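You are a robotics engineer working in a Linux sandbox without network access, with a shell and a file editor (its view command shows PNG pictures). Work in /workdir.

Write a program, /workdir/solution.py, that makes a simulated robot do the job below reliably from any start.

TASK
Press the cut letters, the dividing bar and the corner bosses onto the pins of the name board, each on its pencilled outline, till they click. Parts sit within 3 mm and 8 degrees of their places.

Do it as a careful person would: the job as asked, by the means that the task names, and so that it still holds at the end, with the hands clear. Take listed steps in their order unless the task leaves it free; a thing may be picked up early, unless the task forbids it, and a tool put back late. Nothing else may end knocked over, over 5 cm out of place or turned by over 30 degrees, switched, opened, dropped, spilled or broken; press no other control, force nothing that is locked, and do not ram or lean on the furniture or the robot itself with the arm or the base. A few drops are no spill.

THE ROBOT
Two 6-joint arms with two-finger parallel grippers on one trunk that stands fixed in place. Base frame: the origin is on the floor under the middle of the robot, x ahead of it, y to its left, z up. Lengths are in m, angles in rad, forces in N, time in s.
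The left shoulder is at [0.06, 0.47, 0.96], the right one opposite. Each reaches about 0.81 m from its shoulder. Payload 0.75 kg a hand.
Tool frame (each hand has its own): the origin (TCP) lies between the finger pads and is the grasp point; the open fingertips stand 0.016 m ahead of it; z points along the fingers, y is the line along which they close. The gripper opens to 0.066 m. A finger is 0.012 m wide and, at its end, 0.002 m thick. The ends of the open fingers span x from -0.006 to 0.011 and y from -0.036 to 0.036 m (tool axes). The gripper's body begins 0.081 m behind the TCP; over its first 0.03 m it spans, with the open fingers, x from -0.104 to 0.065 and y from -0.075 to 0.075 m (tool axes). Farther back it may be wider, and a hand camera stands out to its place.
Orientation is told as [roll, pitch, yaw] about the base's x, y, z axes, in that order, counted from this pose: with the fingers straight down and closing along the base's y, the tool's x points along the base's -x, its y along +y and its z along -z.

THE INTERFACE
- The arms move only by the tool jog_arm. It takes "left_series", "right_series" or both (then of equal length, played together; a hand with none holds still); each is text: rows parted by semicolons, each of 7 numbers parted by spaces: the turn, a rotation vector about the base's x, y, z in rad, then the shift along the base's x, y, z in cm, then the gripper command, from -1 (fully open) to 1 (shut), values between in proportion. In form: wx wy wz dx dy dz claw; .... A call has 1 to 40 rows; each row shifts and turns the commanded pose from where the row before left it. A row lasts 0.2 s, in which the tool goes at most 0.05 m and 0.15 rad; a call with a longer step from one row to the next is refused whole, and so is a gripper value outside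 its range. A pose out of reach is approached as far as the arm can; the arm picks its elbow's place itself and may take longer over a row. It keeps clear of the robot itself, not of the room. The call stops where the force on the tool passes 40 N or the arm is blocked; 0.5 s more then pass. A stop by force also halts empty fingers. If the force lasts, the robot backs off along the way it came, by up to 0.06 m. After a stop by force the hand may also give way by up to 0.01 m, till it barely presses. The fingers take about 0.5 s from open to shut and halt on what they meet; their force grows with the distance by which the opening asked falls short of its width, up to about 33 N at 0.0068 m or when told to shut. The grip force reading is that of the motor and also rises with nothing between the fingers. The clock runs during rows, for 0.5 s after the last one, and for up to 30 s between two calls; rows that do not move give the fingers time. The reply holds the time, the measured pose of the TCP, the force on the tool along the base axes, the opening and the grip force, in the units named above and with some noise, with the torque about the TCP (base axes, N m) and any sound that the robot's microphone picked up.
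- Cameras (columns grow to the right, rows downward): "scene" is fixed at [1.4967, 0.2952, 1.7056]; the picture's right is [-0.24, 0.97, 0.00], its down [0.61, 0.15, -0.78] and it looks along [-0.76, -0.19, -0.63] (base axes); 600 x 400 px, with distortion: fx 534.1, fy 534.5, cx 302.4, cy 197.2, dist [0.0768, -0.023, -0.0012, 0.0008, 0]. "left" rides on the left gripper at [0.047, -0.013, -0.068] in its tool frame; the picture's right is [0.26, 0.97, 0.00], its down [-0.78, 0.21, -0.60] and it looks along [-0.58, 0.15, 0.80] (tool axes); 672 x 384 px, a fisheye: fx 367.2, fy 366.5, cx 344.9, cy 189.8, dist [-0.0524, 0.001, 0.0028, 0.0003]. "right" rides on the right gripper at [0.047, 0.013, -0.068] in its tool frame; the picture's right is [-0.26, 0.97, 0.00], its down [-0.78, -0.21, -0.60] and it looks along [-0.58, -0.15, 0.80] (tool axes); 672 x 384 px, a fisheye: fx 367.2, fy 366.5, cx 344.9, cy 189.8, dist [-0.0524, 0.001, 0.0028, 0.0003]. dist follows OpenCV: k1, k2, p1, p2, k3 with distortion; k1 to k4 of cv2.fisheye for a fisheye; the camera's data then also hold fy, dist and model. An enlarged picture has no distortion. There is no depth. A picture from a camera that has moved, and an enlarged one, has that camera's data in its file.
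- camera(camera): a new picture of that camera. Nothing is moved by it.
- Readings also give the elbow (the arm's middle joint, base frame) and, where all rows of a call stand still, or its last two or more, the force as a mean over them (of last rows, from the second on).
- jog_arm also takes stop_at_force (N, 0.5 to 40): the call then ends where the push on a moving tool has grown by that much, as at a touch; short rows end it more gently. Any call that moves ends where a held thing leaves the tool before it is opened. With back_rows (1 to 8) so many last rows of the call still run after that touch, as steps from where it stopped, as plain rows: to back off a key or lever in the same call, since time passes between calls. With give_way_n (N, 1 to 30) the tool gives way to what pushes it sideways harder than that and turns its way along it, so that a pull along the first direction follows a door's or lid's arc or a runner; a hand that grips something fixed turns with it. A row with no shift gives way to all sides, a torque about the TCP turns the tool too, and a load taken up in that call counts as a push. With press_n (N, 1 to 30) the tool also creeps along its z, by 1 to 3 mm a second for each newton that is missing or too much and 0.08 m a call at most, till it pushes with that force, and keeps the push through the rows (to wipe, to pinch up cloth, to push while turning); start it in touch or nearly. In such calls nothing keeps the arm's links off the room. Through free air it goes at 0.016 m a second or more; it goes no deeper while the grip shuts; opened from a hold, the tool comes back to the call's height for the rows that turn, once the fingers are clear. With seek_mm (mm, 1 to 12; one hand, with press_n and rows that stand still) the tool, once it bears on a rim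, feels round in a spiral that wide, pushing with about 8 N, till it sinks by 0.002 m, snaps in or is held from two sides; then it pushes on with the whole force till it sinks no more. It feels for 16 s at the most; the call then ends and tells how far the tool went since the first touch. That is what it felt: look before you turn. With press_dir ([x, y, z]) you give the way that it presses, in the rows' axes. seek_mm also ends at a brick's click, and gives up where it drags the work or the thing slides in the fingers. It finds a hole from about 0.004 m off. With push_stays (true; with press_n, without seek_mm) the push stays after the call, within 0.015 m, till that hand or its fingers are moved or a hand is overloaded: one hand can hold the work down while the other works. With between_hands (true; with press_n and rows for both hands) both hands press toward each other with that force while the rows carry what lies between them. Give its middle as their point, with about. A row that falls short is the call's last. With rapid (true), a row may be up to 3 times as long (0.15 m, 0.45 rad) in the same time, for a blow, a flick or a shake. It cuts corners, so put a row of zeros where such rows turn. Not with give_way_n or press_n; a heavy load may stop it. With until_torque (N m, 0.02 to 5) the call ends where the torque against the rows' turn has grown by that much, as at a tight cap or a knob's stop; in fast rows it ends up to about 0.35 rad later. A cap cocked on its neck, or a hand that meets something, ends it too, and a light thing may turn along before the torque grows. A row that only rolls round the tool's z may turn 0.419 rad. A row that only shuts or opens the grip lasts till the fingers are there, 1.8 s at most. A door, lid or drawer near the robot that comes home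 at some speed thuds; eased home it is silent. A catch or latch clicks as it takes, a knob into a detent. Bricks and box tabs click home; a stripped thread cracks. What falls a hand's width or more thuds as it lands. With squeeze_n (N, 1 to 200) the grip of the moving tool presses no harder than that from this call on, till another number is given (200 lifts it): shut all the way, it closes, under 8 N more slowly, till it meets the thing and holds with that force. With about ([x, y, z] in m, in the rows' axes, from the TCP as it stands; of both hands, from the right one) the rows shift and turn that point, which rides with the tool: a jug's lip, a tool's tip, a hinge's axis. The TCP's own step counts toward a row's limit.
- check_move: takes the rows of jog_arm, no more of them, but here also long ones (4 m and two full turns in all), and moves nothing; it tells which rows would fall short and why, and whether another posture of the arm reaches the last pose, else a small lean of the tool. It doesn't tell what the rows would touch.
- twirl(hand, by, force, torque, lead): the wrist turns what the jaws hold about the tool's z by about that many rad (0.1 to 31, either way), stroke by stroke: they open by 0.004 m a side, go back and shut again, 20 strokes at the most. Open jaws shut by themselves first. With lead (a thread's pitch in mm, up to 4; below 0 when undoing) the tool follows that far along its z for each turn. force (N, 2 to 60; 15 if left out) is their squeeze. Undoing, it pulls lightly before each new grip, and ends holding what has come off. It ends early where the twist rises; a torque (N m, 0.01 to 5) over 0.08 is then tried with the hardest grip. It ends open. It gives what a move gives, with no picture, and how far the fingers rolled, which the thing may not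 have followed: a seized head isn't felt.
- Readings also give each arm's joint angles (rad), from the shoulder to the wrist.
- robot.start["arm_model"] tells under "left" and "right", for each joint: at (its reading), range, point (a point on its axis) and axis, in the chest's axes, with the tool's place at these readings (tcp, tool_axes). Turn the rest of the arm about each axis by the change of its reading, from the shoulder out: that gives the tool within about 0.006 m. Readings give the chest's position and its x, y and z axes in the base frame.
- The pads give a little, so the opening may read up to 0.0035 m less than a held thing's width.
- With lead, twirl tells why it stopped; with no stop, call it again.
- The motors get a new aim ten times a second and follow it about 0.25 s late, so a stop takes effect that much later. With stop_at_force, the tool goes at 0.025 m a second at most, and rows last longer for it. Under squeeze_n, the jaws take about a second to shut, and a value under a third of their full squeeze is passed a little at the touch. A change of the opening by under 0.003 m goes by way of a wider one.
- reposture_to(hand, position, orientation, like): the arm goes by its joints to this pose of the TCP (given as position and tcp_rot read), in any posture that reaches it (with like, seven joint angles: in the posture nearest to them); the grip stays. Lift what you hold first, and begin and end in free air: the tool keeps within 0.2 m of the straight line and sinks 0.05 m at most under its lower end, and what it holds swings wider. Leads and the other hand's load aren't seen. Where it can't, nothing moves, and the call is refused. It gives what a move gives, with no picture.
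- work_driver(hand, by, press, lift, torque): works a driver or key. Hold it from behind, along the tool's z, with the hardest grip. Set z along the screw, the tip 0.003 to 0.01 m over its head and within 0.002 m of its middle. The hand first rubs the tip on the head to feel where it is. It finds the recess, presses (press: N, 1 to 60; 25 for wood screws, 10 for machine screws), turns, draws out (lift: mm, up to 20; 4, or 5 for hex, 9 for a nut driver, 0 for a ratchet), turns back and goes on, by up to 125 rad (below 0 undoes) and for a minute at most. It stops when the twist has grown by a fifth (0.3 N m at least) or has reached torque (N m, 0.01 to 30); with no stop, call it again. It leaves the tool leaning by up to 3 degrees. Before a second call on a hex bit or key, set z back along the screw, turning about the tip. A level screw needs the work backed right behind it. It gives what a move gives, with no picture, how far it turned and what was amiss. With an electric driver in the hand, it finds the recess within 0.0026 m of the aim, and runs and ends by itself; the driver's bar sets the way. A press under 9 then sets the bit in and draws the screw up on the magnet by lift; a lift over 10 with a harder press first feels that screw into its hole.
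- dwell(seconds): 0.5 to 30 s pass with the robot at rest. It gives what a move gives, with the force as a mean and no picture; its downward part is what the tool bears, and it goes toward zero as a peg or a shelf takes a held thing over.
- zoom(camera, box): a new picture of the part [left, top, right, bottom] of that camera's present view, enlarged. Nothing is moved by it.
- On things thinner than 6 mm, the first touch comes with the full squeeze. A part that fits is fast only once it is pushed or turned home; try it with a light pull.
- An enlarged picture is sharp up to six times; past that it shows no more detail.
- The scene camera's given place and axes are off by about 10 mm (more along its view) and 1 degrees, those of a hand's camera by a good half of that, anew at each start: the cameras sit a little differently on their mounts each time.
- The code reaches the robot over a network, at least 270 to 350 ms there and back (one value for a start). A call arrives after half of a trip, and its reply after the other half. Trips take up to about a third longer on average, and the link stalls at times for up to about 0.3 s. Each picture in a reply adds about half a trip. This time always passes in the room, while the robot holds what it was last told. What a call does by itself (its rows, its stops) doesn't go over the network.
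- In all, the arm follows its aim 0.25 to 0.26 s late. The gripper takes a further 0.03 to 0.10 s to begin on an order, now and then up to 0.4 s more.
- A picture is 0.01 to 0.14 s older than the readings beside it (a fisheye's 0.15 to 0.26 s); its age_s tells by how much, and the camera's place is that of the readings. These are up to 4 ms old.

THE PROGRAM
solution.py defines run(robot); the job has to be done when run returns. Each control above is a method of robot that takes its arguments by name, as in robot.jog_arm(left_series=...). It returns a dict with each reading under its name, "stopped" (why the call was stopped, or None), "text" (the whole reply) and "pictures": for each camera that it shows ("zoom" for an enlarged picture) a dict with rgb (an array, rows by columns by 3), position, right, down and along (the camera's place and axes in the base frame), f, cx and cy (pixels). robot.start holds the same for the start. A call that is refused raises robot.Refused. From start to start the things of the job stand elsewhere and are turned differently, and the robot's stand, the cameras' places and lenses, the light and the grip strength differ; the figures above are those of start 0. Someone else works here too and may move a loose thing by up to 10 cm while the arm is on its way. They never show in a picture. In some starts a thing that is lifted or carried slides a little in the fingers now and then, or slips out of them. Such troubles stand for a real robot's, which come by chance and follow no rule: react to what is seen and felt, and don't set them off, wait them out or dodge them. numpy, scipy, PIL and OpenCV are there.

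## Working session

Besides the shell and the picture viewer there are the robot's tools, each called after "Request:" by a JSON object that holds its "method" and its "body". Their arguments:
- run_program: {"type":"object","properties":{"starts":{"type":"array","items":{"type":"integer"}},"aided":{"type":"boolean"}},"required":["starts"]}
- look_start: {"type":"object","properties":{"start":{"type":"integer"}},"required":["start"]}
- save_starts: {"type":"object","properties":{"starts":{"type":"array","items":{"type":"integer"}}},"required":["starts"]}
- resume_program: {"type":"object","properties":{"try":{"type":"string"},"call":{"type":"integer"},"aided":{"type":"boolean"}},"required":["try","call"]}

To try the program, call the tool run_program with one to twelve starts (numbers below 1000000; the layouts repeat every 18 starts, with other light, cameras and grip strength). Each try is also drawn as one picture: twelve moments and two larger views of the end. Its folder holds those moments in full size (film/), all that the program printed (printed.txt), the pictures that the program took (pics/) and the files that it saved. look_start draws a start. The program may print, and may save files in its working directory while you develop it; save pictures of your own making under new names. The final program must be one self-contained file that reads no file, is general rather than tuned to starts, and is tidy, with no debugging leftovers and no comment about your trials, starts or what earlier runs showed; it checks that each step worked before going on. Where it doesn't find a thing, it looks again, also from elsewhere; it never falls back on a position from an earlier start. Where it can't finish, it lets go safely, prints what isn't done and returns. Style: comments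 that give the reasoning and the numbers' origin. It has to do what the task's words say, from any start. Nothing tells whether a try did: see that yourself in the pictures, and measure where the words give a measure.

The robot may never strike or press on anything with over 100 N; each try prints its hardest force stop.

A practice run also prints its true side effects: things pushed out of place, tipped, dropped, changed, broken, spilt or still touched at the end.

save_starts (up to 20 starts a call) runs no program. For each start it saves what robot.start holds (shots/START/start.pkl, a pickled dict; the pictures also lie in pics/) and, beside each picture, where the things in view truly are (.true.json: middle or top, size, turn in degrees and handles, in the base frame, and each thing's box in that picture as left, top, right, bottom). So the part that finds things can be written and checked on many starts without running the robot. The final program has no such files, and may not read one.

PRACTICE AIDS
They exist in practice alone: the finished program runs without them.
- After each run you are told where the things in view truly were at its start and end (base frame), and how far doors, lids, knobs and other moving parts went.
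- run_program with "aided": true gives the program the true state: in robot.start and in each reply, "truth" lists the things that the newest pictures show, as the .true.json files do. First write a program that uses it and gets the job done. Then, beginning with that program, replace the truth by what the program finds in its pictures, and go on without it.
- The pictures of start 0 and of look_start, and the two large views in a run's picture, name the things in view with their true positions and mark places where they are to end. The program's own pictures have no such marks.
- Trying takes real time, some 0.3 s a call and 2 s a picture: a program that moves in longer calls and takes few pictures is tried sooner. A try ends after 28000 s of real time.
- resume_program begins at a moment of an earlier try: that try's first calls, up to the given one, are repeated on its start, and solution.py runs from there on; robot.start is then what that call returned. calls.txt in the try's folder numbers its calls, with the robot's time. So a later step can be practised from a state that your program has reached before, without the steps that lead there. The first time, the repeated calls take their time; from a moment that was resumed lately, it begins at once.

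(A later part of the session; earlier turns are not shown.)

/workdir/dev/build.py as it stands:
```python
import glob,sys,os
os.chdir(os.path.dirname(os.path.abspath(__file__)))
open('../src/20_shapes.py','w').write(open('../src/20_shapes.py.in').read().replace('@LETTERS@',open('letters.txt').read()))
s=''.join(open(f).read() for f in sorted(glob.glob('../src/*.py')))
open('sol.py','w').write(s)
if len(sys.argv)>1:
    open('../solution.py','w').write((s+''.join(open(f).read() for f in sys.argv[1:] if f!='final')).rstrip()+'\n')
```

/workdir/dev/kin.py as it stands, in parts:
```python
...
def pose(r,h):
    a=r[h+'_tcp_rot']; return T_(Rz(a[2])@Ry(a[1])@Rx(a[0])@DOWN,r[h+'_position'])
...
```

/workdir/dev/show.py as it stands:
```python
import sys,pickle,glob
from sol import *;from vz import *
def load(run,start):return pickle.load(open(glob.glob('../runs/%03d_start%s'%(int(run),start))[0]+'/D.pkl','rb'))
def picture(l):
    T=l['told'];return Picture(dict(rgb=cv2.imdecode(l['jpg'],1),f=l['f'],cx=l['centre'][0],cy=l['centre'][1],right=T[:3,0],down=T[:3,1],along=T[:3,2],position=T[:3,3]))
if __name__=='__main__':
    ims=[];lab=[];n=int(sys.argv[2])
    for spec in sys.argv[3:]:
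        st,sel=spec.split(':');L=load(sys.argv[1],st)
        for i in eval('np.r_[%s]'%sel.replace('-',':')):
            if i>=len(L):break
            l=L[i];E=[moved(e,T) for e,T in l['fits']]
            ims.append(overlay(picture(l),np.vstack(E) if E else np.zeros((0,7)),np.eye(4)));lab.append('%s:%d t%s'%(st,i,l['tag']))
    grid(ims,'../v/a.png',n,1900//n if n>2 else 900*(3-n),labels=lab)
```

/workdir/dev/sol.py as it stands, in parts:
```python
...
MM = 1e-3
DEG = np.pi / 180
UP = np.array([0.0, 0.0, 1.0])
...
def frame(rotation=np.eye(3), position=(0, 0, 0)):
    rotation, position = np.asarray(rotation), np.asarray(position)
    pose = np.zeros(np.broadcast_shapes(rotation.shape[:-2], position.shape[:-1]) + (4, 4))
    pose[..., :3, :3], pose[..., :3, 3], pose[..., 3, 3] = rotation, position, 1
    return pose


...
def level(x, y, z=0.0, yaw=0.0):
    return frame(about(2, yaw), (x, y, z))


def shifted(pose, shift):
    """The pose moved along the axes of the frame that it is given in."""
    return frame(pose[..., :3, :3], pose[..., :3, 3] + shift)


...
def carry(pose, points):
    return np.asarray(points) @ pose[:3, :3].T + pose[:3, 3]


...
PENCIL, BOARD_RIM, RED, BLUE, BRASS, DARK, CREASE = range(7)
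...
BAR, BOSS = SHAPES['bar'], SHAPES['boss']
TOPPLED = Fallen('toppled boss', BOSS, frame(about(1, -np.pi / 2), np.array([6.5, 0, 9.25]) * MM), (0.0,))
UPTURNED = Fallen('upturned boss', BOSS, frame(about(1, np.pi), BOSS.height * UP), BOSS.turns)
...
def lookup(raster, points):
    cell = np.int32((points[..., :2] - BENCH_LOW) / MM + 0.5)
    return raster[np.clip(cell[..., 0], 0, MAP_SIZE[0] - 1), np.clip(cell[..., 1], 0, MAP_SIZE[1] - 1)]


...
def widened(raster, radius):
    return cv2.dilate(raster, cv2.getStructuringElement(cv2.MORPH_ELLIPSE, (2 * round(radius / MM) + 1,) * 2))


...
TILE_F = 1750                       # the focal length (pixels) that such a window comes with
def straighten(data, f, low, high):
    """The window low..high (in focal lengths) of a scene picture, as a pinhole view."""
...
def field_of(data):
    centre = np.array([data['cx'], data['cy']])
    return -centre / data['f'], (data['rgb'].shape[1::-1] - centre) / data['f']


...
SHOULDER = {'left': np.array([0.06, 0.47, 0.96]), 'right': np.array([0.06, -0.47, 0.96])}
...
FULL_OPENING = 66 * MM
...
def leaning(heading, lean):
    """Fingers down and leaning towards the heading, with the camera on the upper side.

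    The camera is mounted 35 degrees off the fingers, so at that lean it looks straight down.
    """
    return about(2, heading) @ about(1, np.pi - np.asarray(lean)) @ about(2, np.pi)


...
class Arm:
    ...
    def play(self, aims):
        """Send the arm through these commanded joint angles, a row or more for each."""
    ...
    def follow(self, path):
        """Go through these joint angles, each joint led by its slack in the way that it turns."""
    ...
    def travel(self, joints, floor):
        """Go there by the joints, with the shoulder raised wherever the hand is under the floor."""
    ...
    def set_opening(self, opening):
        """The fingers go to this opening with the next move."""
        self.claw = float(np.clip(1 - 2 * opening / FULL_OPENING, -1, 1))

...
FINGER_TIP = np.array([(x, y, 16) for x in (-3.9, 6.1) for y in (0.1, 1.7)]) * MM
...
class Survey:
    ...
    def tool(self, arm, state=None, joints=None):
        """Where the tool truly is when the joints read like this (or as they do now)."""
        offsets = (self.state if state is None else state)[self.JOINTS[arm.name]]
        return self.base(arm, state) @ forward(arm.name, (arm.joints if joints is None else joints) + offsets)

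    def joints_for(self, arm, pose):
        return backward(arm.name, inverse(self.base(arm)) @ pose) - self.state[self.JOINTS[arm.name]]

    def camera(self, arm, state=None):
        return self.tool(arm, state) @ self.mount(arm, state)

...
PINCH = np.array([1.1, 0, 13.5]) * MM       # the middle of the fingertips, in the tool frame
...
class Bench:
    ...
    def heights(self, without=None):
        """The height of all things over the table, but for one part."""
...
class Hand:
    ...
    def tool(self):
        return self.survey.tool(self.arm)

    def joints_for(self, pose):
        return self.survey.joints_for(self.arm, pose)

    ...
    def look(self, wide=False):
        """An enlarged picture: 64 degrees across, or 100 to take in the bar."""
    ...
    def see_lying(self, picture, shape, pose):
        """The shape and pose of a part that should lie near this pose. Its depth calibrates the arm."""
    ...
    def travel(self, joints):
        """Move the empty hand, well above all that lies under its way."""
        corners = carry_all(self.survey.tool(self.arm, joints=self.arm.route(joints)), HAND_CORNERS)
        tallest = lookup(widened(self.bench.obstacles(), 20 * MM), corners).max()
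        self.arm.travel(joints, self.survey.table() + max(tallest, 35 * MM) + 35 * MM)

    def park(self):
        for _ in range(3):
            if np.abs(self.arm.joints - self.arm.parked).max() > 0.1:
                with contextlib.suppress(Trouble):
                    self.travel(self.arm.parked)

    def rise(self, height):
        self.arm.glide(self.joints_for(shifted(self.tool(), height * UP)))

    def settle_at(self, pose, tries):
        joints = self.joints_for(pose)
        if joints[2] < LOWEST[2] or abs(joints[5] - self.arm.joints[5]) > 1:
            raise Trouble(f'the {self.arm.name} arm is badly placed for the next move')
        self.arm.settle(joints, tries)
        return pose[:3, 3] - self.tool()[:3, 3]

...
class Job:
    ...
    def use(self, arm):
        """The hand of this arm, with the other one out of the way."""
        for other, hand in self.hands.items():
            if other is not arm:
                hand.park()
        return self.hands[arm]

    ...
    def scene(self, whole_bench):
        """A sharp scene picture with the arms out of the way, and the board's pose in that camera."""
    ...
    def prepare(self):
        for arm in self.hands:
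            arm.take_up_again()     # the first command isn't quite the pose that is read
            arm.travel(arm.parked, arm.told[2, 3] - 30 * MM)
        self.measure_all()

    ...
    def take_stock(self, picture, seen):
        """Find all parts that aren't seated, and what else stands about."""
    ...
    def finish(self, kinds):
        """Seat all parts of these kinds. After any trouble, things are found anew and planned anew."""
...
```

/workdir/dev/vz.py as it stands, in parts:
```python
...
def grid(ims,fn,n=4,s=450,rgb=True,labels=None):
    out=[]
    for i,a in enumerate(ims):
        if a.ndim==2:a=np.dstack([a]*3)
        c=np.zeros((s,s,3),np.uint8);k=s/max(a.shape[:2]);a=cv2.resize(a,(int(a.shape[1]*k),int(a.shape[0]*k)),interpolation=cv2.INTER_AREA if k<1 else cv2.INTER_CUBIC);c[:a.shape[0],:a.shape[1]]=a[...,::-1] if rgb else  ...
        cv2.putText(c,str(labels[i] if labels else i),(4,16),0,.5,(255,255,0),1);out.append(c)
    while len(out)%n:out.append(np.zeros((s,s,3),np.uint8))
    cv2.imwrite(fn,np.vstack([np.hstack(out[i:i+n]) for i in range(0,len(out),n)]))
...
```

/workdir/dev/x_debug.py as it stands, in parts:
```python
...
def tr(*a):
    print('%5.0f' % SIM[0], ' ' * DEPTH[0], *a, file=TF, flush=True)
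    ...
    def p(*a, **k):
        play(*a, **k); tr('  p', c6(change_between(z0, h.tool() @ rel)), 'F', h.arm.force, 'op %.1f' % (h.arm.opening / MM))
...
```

View /workdir/v/a.png

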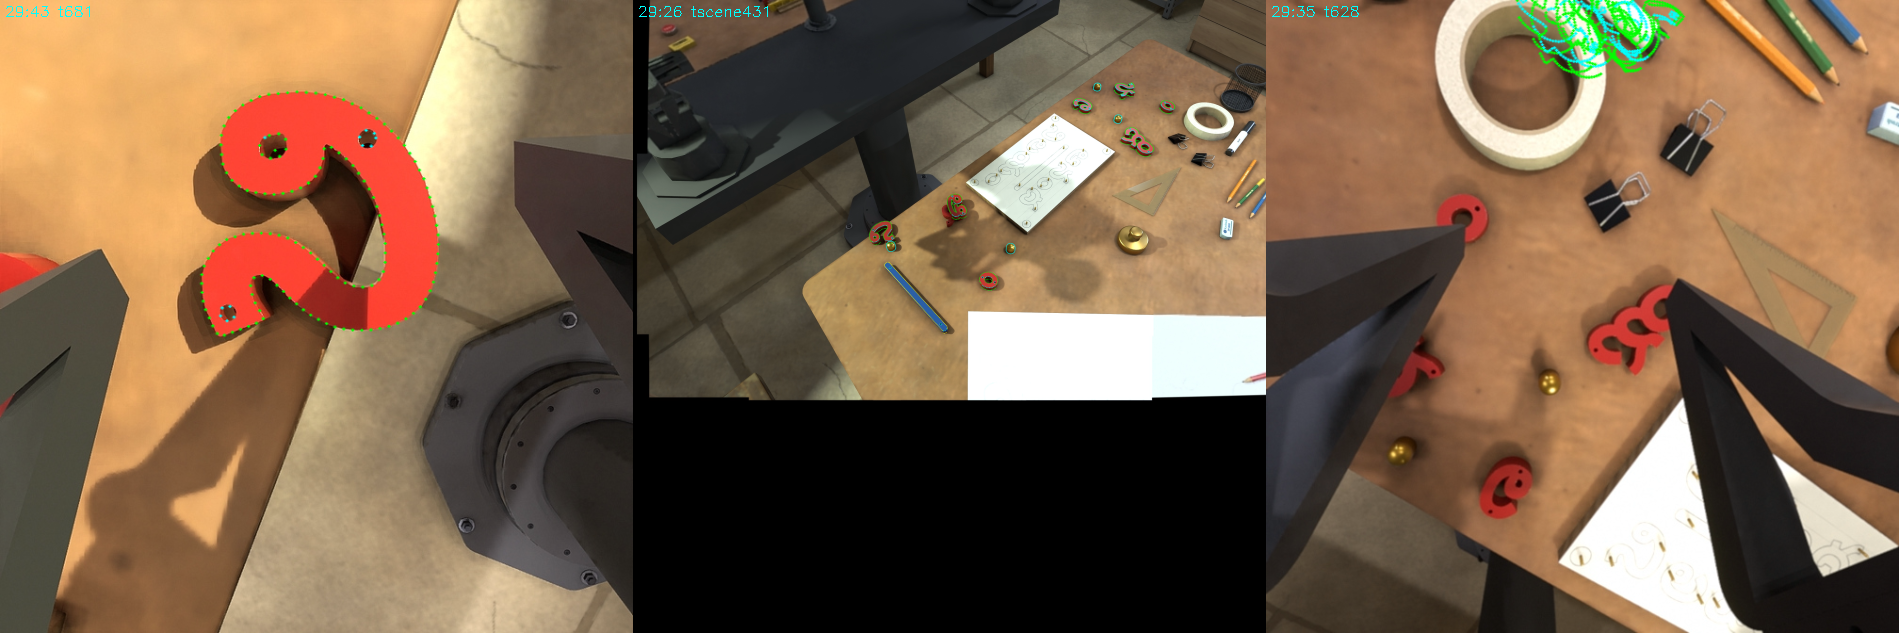

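```bash
cd /workdir/runs/029_start29; ls pics | wc -l; python3 - <<'E'
import glob,cv2,numpy as np,os
fs=sorted(glob.glob('pics/*.png'))
o=[]
for f in fs:
    im=cv2.imread(f)
    if (im.min(-1)>235).mean()>0.4: o.append((f,im.shape,round((im.min(-1)>235).mean(),2)))
print(len(fs),o[:10])
E
ls pics | head -30 | tr '\n' ' '
```

```text
340
170 []
000_left.json 000_left.png 000_right.json 000_right.png 000_scene.json 000_scene.png 007_scene.json 007_scene.png 008_zoom.json 008_zoom.png 009_zoom.json 009_zoom.png 010_zoom.json 010_zoom.png 011_zoom.json 011_zoom.png 015_zoom.json 015_zoom.png 019_zoom.json 019_zoom.png 023_zoom.json 023_zoom.png 029_zoom.json 029_zoom.png 034_zoom.json 034_zoom.png 038_zoom.json 038_zoom.png 041_scene.json 041_scene.png 
```

```bash
cd /workdir/dev; python3 - <<'E'
from show import *
import os
L=load(29,29)
ims=[];lab=[]
for i,l in enumerate(L):
    if l['tag'].startswith('scene'):
        im=cv2.imdecode(l['jpg'],1);print(i,l['tag'],im.shape,(im.min(-1)>235).mean().round(3))
        ims.append(im);lab.append(l['tag'])
grid(ims,'../v/a.png',3,600,labels=lab)
E
ls ../runs/029_start29/pics/*.png | xargs -n1 basename | tr '\n' ' ' | cut -c1-1500
```

```text
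6 scene118 (1546, 2397, 3) 0.114
16 scene298 (1546, 2397, 3) 0.114
26 scene431 (1546, 2397, 3) 0.114
42 scene673 (1547, 2398, 3) 0.114
52 scene803 (1547, 2398, 3) 0.114
000_left.png 000_right.png 000_scene.png 007_scene.png 008_zoom.png 009_zoom.png 010_zoom.png 011_zoom.png 015_zoom.png 019_zoom.png 023_zoom.png 029_zoom.png 034_zoom.png 038_zoom.png 041_scene.png 042_zoom.png 043_zoom.png 044_zoom.png 045_zoom.png 046_zoom.png 047_zoom.png 048_zoom.png 049_zoom.png 050_zoom.png 051_zoom.png 052_zoom.png 053_zoom.png 055_zoom.png 056_zoom.png 057_zoom.png 058_zoom.png 059_zoom.png 060_zoom.png 061_zoom.png 062_zoom.png 065_zoom.png 081_scene.png 086_scene.png 087_zoom.png 088_zoom.png 089_zoom.png 090_zoom.png 091_zoom.png 092_zoom.png 093_zoom.png 094_zoom.png 095_zoom.png 096_zoom.png 097_zoom.png 098_zoom.png 099_zoom.png 100_zoom.png 101_zoom.png 102_zoom.png 103_zoom.png 104_zoom.png 105_zoom.png 106_zoom.png 110_zoom.png 112_zoom.png 114_zoom.png 117_zoom.png 121_zoom.png 123_zoom.png 125_zoom.png 128_zoom.png 130_zoom.png 144_scene.png 145_zoom.png 146_zoom.png 147_zoom.png 148_zoom.png 149_zoom.png 150_zoom.png 151_zoom.png 152_zoom.png 153_zoom.png 154_zoom.png 155_zoom.png 156_zoom.png 157_zoom.png 158_zoom.png 159_zoom.png 160_zoom.png 161_zoom.png 162_zoom.png 163_zoom.png 164_zoom.png 167_zoom.png 169_zoom.png 171_zoom.png 173_zoom.png 177_zoom.png 179_zoom.png 181_zoom.png 184_zoom.png 187_zoom.png 199_scene.png 203_scene.png 204_zoom.png 205_zoom.png 206_zoom.png 207_zoom.png 210_zoom.png 214_zoom.png 217_zoom.png 222_zoom.png 225_zoom.png 229_zoom.png 231_scene.png 232_zoom.png 233_zoom.png 234_zoom.png 235_zoom.png 236_zoom
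```

View /workdir/v/a.png

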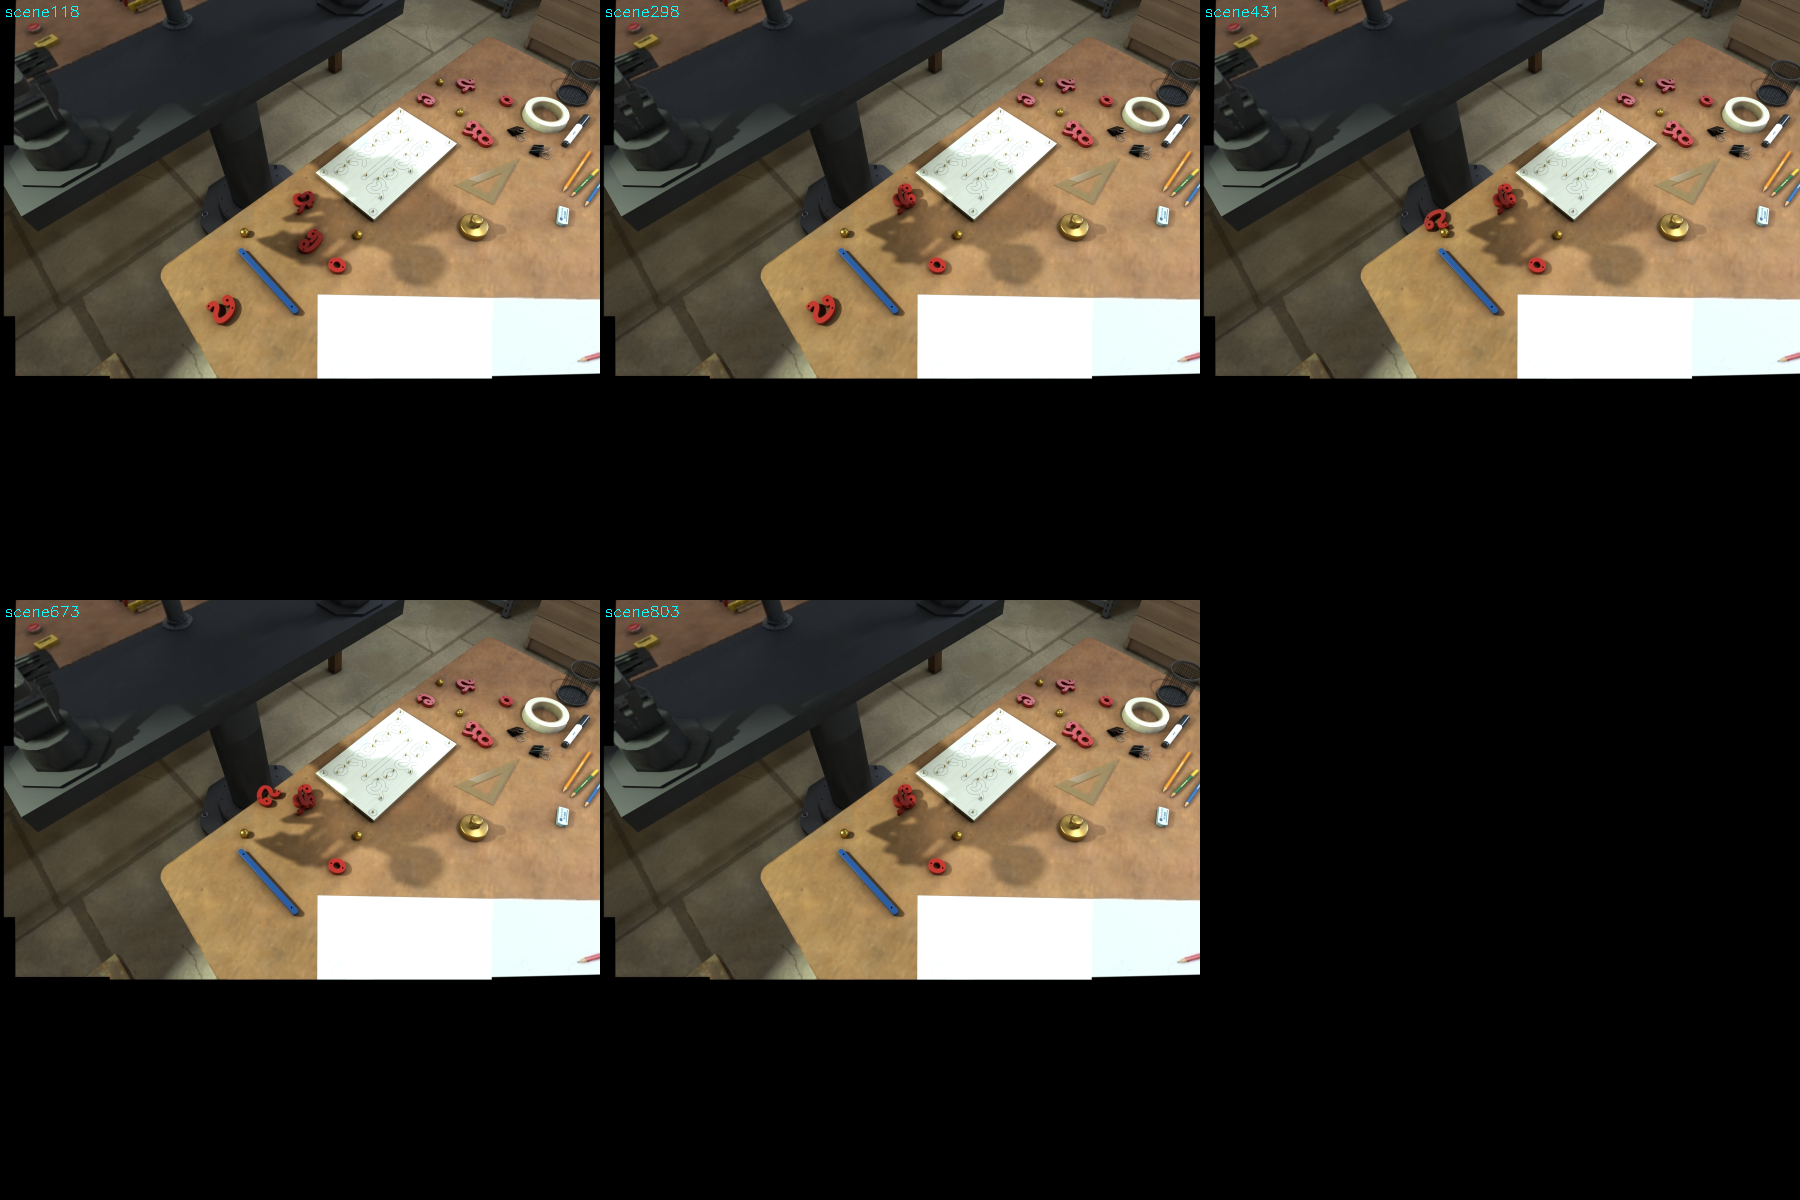

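```bash
cd /workdir/dev; python3 - <<'E'
from show import *
import json
d='../runs/029_start29/pics/'
def rd(n):
    j=json.load(open(d+n+'.json'));j['rgb']=cv2.imread(d+n+'.png')[...,::-1].copy();return j
plain=rd('041_scene');print({k:v for k,v in plain.items() if k!='rgb'})
ims=[];lab=[]
for i in list(range(42,54))+list(range(55,63)):
    t=rd('%03d_zoom'%i);ims.append(t['rgb']);lab.append(str(i))
    low,high=field_of(plain)
    pic,_=straighten(plain,TILE_F,low,high);part,margin=straighten(t,TILE_F,low,high)
    fair = (margin > 1) & (pic.blind == 0) & (np.maximum(part.rgb, pic.rgb).max(-1) < 235)
    print(i,t['rgb'].shape,round(t['f']),round(t['cx']),round(t['cy']),(margin>1).sum(),fair.sum(),pic.rgb[fair].mean(0).round(),part.rgb[fair].mean(0).round())
grid(ims+[plain['rgb']],'../v/a.png',7,270,labels=lab+['p'])
E
```

```text
{'position': [0.9589, -0.4459, 1.5871], 'right': [0.6742, 0.7386, 0.0], 'down': [0.5797, -0.5291, -0.6196], 'along': [-0.4577, 0.4177, -0.7849], 'f': 414.1, 'cx': 302.4, 'cy': 197.2, 'fy': 414.5, 'dist': [0.0768, -0.023, -0.0012, 0.0008, 0], 'model': 'radial', 'age_s': 0.047}
42 (396, 600, 3) 1789 1311 94 223104 206520 [58. 57. 48.] [96. 96. 82.]
43 (396, 600, 3) 1807 1324 -220 218880 201557 [72. 66. 51.] [96. 88. 68.]
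44 (396, 600, 3) 2186 1543 -648 150570 142844 [76. 70. 55.] [96. 88. 69.]
45 (396, 600, 3) 1772 878 404 228532 228532 [39. 40. 40.] [75. 78. 77.]
46 (396, 600, 3) 1789 882 95 224256 210504 [58. 54. 44.] [92. 86. 70.]
47 (396, 600, 3) 1794 884 -217 223488 223433 [121. 101.  70.] [111.  91.  64.]
48 (396, 600, 3) 1815 891 -482 217925 210059 [121. 100.  71.] [118.  98.  69.]
49 (396, 600, 3) 1796 400 715 222906 222905 [46. 47. 46.] [87. 89. 88.]
50 (396, 600, 3) 1792 401 405 223872 213947 [87. 83. 70.] [98. 94. 79.]
51 (396, 600, 3) 1805 399 92 220599 212738 [124. 107.  81.] [116.  99.  75.]
52 (396, 600, 3) 1781 398 -213 226196 206558 [149. 116.  80.] [126.  97.  66.]
53 (396, 600, 3) 1803 399 -476 220980 143497 [165. 134.  90.] [117.  91.  61.]
55 (396, 600, 3) 1804 -87 714 221178 221157 [103.  95.  79.] [100.  92.  77.]
56 (396, 600, 3) 1810 -88 405 219260 164121 [149. 123.  96.] [126. 102.  79.]
57 (396, 600, 3) 1786 -85 91 225225 195289 [168. 146. 114.] [144. 124.  96.]
58 (396, 600, 3) 1757 -80 -209 232645 181232 [167. 133.  92.] [106.  81.  55.]
59 (396, 600, 3) 1791 -87 -470 223872 32096 [189. 155. 113.] [120.  93.  64.]
60 (396, 600, 3) 1812 -577 717 218304 218304 [98. 81. 63.] [109.  91.  70.]
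61 (396, 600, 3) 1802 -572 404 221560 213342 [145. 114.  85.] [123.  95.  70.]
62 (396, 600, 3) 1761 -552 93 232254 227876 [176. 142. 101.] [150. 119.  84.]
```

View /workdir/v/a.png

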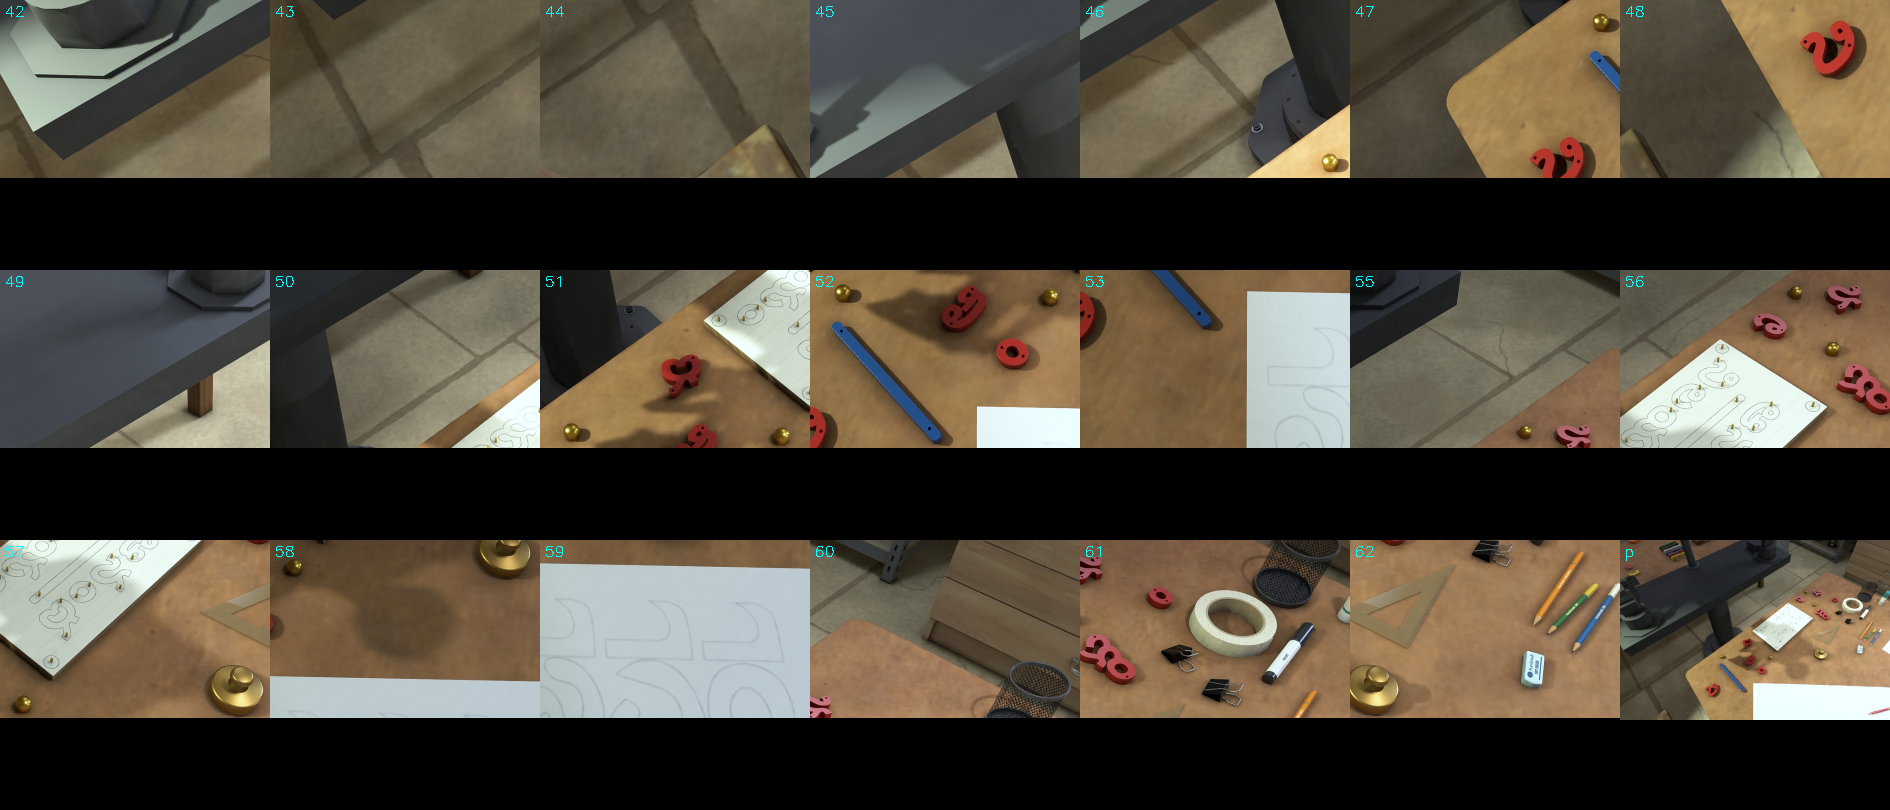

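```bash
cd /workdir/dev
cat > x_roll.py <<'E'

def truth_of(robot, what):
    t = robot.camera(camera='scene').get('truth') or []
    t = t['things'] if isinstance(t, dict) else t
    return [([round(v * 1e3) for v in k['centre']], k['yaw'], k['tilt']) for k in t if what in k['name']]
def _run0(robot):
    job = Job(robot); job.prepare(); b = job.bench
    part = [p for p in b.loose if p.shape is BAR][0]
    arm = min(b.arms, key=lambda a: np.linalg.norm(SHOULDER[a.name] - part.pose[:3, 3])); hand = job.use(arm)
    layer = widened(b.heights(part), 3 * MM)
    side = min((1, -1), key=lambda s: sum(lookup(layer, carry(part.pose @ level(0, s * d * MM), BAR.underside)).sum() for d in (12, 24, 36)))
    way = side * part.pose[:3, 1]; tr('TRUTH', truth_of(robot, 'bar'), way)
    for k in range(5):
        out = part.pose[:3, 0] * np.sign(part.pose[:3, 0] @ (part.pose[:3, 3] - SHOULDER[arm.name]))
        rot = leaning(np.arctan2(out[1], out[0]), 22 * DEG)
        arm.set_opening(FULL_OPENING); hand.travel(hand.joints_for(frame(rot, part.pose[:3, 3] + 47 * MM * UP - rot @ PINCH)))
        _, part.pose = hand.see_lying(hand.look(True), BAR, part.pose)
        start = frame(rot, part.pose[:3, 3] + 12 * MM * UP - rot @ (FINGER_TIP[0] * (1, 0, 1)))
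        arm.set_opening(0)
        for height in (20 * MM, 8 * MM, 4 * MM): hand.settle_at(shifted(start, height * UP), 2)
        arm.follow(hand.joints_for(shifted(start, np.linspace(3 * MM * UP, -5 * MM * UP, 4))))
        t0 = hand.tool(); tr('  down', (t0 - start)[:3, 3] * 1e3, arm.force)
        aim0 = arm.aim; q0 = hand.joints_for(start)
        for d in np.arange(3, 31, 3) * MM:
            arm.play([aim0 + hand.joints_for(shifted(start, d * way)) - q0])
            moved_ = (hand.tool() - t0)[:3, 3]; tr('  roll %.0f' % (d / MM), '%.1f up %.1f' % (moved_ @ way / MM, moved_[2] / MM), arm.force)
            if moved_ @ way > 13 * MM: break
        hand.rise(0.04); t = truth_of(robot, 'bar'); tr('TRUTH', t)
        part.pose = shifted(part.pose, 12 * MM * way)
        if t and t[0][2] > 170: break
    job.take_stock(*job.scene(True))
    job.MOST_TROUBLES = 2
    job.finish({BLUE})
    for hand in job.hands.values(): hand.park()
    tr('TRUTH', truth_of(robot, 'bar'))
E
python3 build.py x_debug.py x_roll.py
```

```text
(no output)
```

Request:
{"method": "run_program", "body": {"starts": [19,29,33], "aided": true}}

```text
start 19: the program ran to its end; ended at 478 s after 249 calls; force stops 0; side effects: none; picture: runs/030_start19/film.png
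truly, at the start (base frame, m): name board middle [0.564, 0.143, 0.75], turned -89.0 degrees; cut letter middle [0.554, -0.292, 0.746], turned -121.0 degrees; cut letter middle [0.423, 0.479, 0.746], turned -84.0 degrees; cut letter middle [0.464, -0.268, 0.746], turned 107.0 degrees; cut letter middle [0.53, -0.084, 0.746], turned -94.0 degrees; cut letter middle [0.624, -0.086, 0.746], turned 116.0 degrees; cut letter middle [0.51, 0.53, 0.746], turned 179.0 degrees; cut letter middle [0.656, 0.37, 0.746], turned 83.0 degrees; cut letter middle [0.504, 0.347, 0.746], turned 155.0 degrees; dividing bar middle [0.517, -0.193, 0.746], turned -11.0 degrees; corner boss middle [0.43, -0.125, 0.748], turned 133.0 degrees; corner boss middle [0.425, 0.007, 0.748], turned -59.0 degrees; corner boss middle [0.596, 0.457, 0.748], turned 73.0 degrees; corner boss middle [0.442, 0.553, 0.748], turned -22.0 degrees; set square middle [0.693, 0.326, 0.741], turned 102.0 degrees; clip jaw middle [0.67, 0.487, 0.754], turned to -0.0 degrees (shut 0.0, open 40.0)
truly, at the end (base frame, m): name board middle [0.547, 0.121, 0.75], turned -89.0 degrees; cut letter middle [0.553, -0.299, 0.746], turned -124.0 degrees; cut letter middle [0.423, 0.479, 0.746], turned -84.0 degrees; cut letter middle [0.463, -0.274, 0.746], turned 106.0 degrees; cut letter middle [0.53, -0.084, 0.746], turned -94.0 degrees; cut letter middle [0.624, -0.086, 0.746], turned 116.0 degrees; cut letter middle [0.51, 0.53, 0.746], turned 179.0 degrees; cut letter middle [0.656, 0.37, 0.746], turned 83.0 degrees; cut letter middle [0.504, 0.347, 0.746], turned 155.0 degrees; dividing bar middle [0.547, 0.121, 0.758], turned -89.0 degrees; corner boss middle [0.43, -0.125, 0.748], turned 133.0 degrees; corner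 boss middle [0.425, 0.007, 0.748], turned -59.0 degrees; corner boss middle [0.596, 0.457, 0.748], turned 73.0 degrees; corner boss middle [0.442, 0.553, 0.748], turned -22.0 degrees
truly, parts that move: clip jaw turns from 0 (shut) to 40 (open) degrees: -0 at the start, -0 to -0 on the way, -0 at the end
sim 478 real 389

start 29: the program ran to its end; ended at 480 s after 258 calls; force stops 0; side effects: none; picture: runs/030_start29/film.png
truly, at the start (base frame, m): name board middle [0.551, 0.123, 0.75], turned -88.0 degrees; cut letter middle [0.595, -0.173, 0.746], turned 100.0 degrees; cut letter middle [0.523, 0.489, 0.746], turned -131.0 degrees; cut letter middle [0.675, -0.17, 0.746], turned -157.0 degrees; cut letter middle [0.507, -0.115, 0.746], turned -117.0 degrees; cut letter middle [0.588, -0.399, 0.746], turned -4.0 degrees; cut letter middle [0.48, 0.359, 0.746], turned -170.0 degrees; cut letter middle [0.655, 0.351, 0.746], turned 163.0 degrees; cut letter middle [0.636, 0.517, 0.746], turned -18.0 degrees; dividing bar middle [0.6, -0.298, 0.746], turned 0.0 degrees; corner boss middle [0.653, -0.085, 0.748], turned -138.0 degrees; corner boss middle [0.477, -0.266, 0.748], turned 63.0 degrees; corner boss middle [0.575, 0.387, 0.748], turned 150.0 degrees; corner boss middle [0.46, 0.447, 0.748], turned -90.0 degrees
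truly, at the end (base frame, m): name board middle [0.532, 0.107, 0.75], turned -87.0 degrees; cut letter middle [0.595, -0.173, 0.746], turned 100.0 degrees; cut letter middle [0.523, 0.489, 0.746], turned -131.0 degrees; cut letter middle [0.675, -0.17, 0.746], turned -157.0 degrees; cut letter middle [0.507, -0.115, 0.746], turned -117.0 degrees; cut letter middle [0.588, -0.399, 0.746], turned -4.0 degrees; cut letter middle [0.48, 0.359, 0.746], turned -170.0 degrees; cut letter middle [0.655, 0.351, 0.746], turned 163.0 degrees; cut letter middle [0.636, 0.517, 0.746], turned -18.0 degrees; dividing bar middle [0.532, 0.107, 0.758], turned 93.0 degrees; corner boss middle [0.653, -0.085, 0.748], turned -138.0 degrees; corner boss middle [0.477, -0.266, 0.748], turned 63.0 degrees; corner boss middle [0.575, 0.387, 0.748], turned 150.0 degrees; corner boss middle [0.46, 0.447, 0.748], turned -90.0 degrees
truly, parts that move: clip jaw turns from 0 (shut) to 40 (open) degrees: -0 at the start, -0 to -0 on the way, -0 at the end
sim 479 real 422

start 33: the program ran to its end; ended at 512 s after 265 calls; force stops 0; side effects: none; picture: runs/030_start33/film.png
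truly, at the start (base frame, m): name board middle [0.583, 0.084, 0.75], turned -94.0 degrees; cut letter middle [0.554, -0.243, 0.746], turned -76.0 degrees; cut letter middle [0.739, 0.345, 0.746], turned 174.0 degrees; cut letter middle [0.636, -0.211, 0.746], turned 55.0 degrees; cut letter middle [0.474, -0.152, 0.746], turned -82.0 degrees; cut letter middle [0.669, -0.136, 0.746], turned -94.0 degrees; cut letter middle [0.54, 0.416, 0.746], turned -68.0 degrees; cut letter middle [0.625, 0.361, 0.746], turned 94.0 degrees; cut letter middle [0.486, 0.34, 0.746], turned -75.0 degrees; dividing bar middle [0.618, -0.319, 0.746], turned -2.0 degrees; corner boss middle [0.461, -0.291, 0.748], turned 95.0 degrees; corner boss middle [0.621, -0.279, 0.748], turned -49.0 degrees; corner boss middle [0.597, 0.437, 0.748], turned -162.0 degrees; corner boss middle [0.465, 0.449, 0.748], turned 112.0 degrees; clip jaw middle [0.72, 0.437, 0.754], turned to -0.0 degrees (shut 0.0, open 40.0); binder clip middle [0.725, 0.435, 0.748], turned 160.0 degrees
truly, at the end (base frame, m): name board middle [0.566, 0.07, 0.75], turned -93.0 degrees; cut letter middle [0.554, -0.243, 0.746], turned -76.0 degrees; cut letter middle [0.739, 0.345, 0.746], turned 174.0 degrees; cut letter middle [0.636, -0.211, 0.746], turned 55.0 degrees; cut letter middle [0.474, -0.152, 0.746], turned -82.0 degrees; cut letter middle [0.669, -0.136, 0.746], turned -94.0 degrees; cut letter middle [0.54, 0.416, 0.746], turned -68.0 degrees; cut letter middle [0.625, 0.361, 0.746], turned 94.0 degrees; cut letter middle [0.486, 0.34, 0.746], turned -75.0 degrees; dividing bar middle [0.566, 0.07, 0.758], turned 87.0 degrees; corner boss middle [0.461, -0.291, 0.748], turned 95.0 degrees; corner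 boss middle [0.621, -0.279, 0.748], turned -49.0 degrees; corner boss middle [0.597, 0.437, 0.748], turned -162.0 degrees; corner boss middle [0.465, 0.449, 0.748], turned 112.0 degrees
truly, parts that move: clip jaw turns from 0 (shut) to 40 (open) degrees: -0 at the start, -0 to -0 on the way, -0 at the end
sim 511 real 414
```

```bash
cd /workdir/runs; for s in 19 29 33; do echo "#### $s"; grep -E "TRUTH" 030_start$s/trace.txt | cut -c1-100; grep -E "down|roll" 030_start$s/trace.txt | grep -v lay_ | head -15 | cut -c1-80; done
```

```text
#### 19
  116  TRUTH [([517, -193, 746], -11.0, 0)] [-0.22 -0.98  0.  ]
  173  TRUTH [([516, -205, 746], -11.0, 0)]
  198  TRUTH [([516, -217, 746], -10.0, 0)]
  224  TRUTH [([516, -230, 746], -9.0, 0)]
  251  TRUTH [([516, -244, 746], -9.0, 0)]
  277  TRUTH [([515, -258, 746], -9.0, 0)]
  478  TRUTH [([547, 121, 758], -89.0, 0)]
  164    down [3.51 2.08 0.69] [-3.9 -2.5  6.1]
  165    roll 3 -0.3 up -0.3 [0.7 1.9 8.4]
  166    roll 6 0.0 up -0.3 [7.2 7.5 8.1]
  167    roll 9 1.7 up -0.3 [7.  8.3 6.8]
  168    roll 12 4.3 up -0.4 [6.7 8.1 6.7]
  169    roll 15 7.4 up -0.5 [6.1 7.7 7.1]
  170    roll 18 10.4 up -0.5 [6.9 8.5 6.5]
  172    roll 21 13.5 up -0.6 [5.4 7.6 7.3]
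  188    down [ 1.24  1.65 -0.14] [-5.  -4.1  8.5]
  189    roll 3 -0.8 up 0.2 [-0.6  0.1  7.4]
  190    roll 6 -0.7 up -0.2 [ 1.1  3.6 12.5]
  191    roll 9 -0.6 up -0.1 [ 4.4  6.1 10. ]
  192    roll 12 1.1 up -0.2 [5.7 7.8 7.7]
  193    roll 15 3.3 up -0.1 [6.  8.8 8.3]
  194    roll 18 6.4 up -0.2 [5.1 8.6 7.9]
#### 29
  116  TRUTH [([600, -298, 746], 0.0, 0)] [-0.01  1.    0.  ]
  180  TRUTH [([604, -281, 746], 1.0, 0)]
  204  TRUTH [([604, -275, 746], 1.0, 0)]
  227  TRUTH [([609, -263, 746], 1.0, 0)]
  251  TRUTH [([611, -254, 746], -1.0, 0)]
  275  TRUTH [([613, -247, 746], -1.0, 0)]
  479  TRUTH [([532, 107, 758], 93.0, 0)]
  170    down [ 2.    0.99 -1.52] [-7.1 -2.9  8. ]
  171    roll 3 -0.1 up -0.1 [-7.8 -4.9  8.9]
  172    roll 6 1.5 up -0.0 [-8.1 -5.2  6.7]
  174    roll 9 3.4 up 0.0 [-8.9 -4.9  7.4]
  175    roll 12 6.4 up -0.2 [-7.8 -5.4  7.8]
  176    roll 15 10.2 up 0.0 [-7.5 -5.4  6.7]
  177    roll 18 12.6 up 0.1 [-8.3 -5.5  6.7]
  178    roll 21 16.7 up 0.0 [-8.4 -5.4  6.9]
  195    down [ 1.97  1.69 -1.27] [1.3 2.5 2.4]
  196    roll 3 0.0 up -0.4 [-10.8  -3.8   5.1]
  197    roll 6 0.8 up -0.1 [-9.1 -4.5  5. ]
  198    roll 9 3.5 up -0.5 [-9.4 -5.8  6. ]
  199    roll 12 6.4 up -0.4 [-9.3 -3.7  3.6]
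  200    roll 15 9.9 up -0.1 [-8.7 -4.5  5. ]
  202    roll 18 15.5 up 0.1 [-8.5 -4.5  4.4]
#### 33
  119  TRUTH [([618, -319, 746], -2.0, 0)] [-0.05 -1.   -0.  ]
  183  TRUTH [([621, -336, 746], -3.0, 0)]
  208  TRUTH [([626, -352, 746], -3.0, 0)]
  234  TRUTH [([629, -369, 746], -4.0, 0)]
  262  TRUTH [([633, -386, 746], -6.0, 0)]
  287  TRUTH [([636, -396, 746], -6.0, 0)]
  511  TRUTH [([566, 70, 758], 87.0, 0)]
  172    down [2.12 0.18 0.78] [-6.1 -2.2  7. ]
  173    roll 3 -0.1 up -0.1 [0.5 1.  5.5]
  174    roll 6 0.1 up -0.4 [5.3 4.4 9.2]
  175    roll 9 0.2 up -0.5 [5.3 4.5 8.3]
  176    roll 12 0.4 up -0.4 [6.6 6.7 8.4]
  178    roll 15 4.6 up -0.2 [7.4 6.  7.6]
  179    roll 18 7.9 up -0.2 [8.4 7.1 7.5]
  180    roll 21 10.8 up -0.1 [8.2 6.9 8. ]
  181    roll 24 13.8 up -0.2 [8.4 6.7 6.4]
  197    down [2.64 0.55 0.47] [-9.  -2.9  6.9]
  198    roll 3 0.8 up 0.1 [1.2 1.4 4.5]
  199    roll 6 1.1 up -0.0 [-1.   1.2  5.4]
  200    roll 9 2.3 up -0.0 [5.5 5.1 8.1]
  202    roll 12 3.5 up -0.1 [6.5 5.9 6.8]
  203    roll 15 6.2 up 0.0 [7.5 6.  6.4]
```

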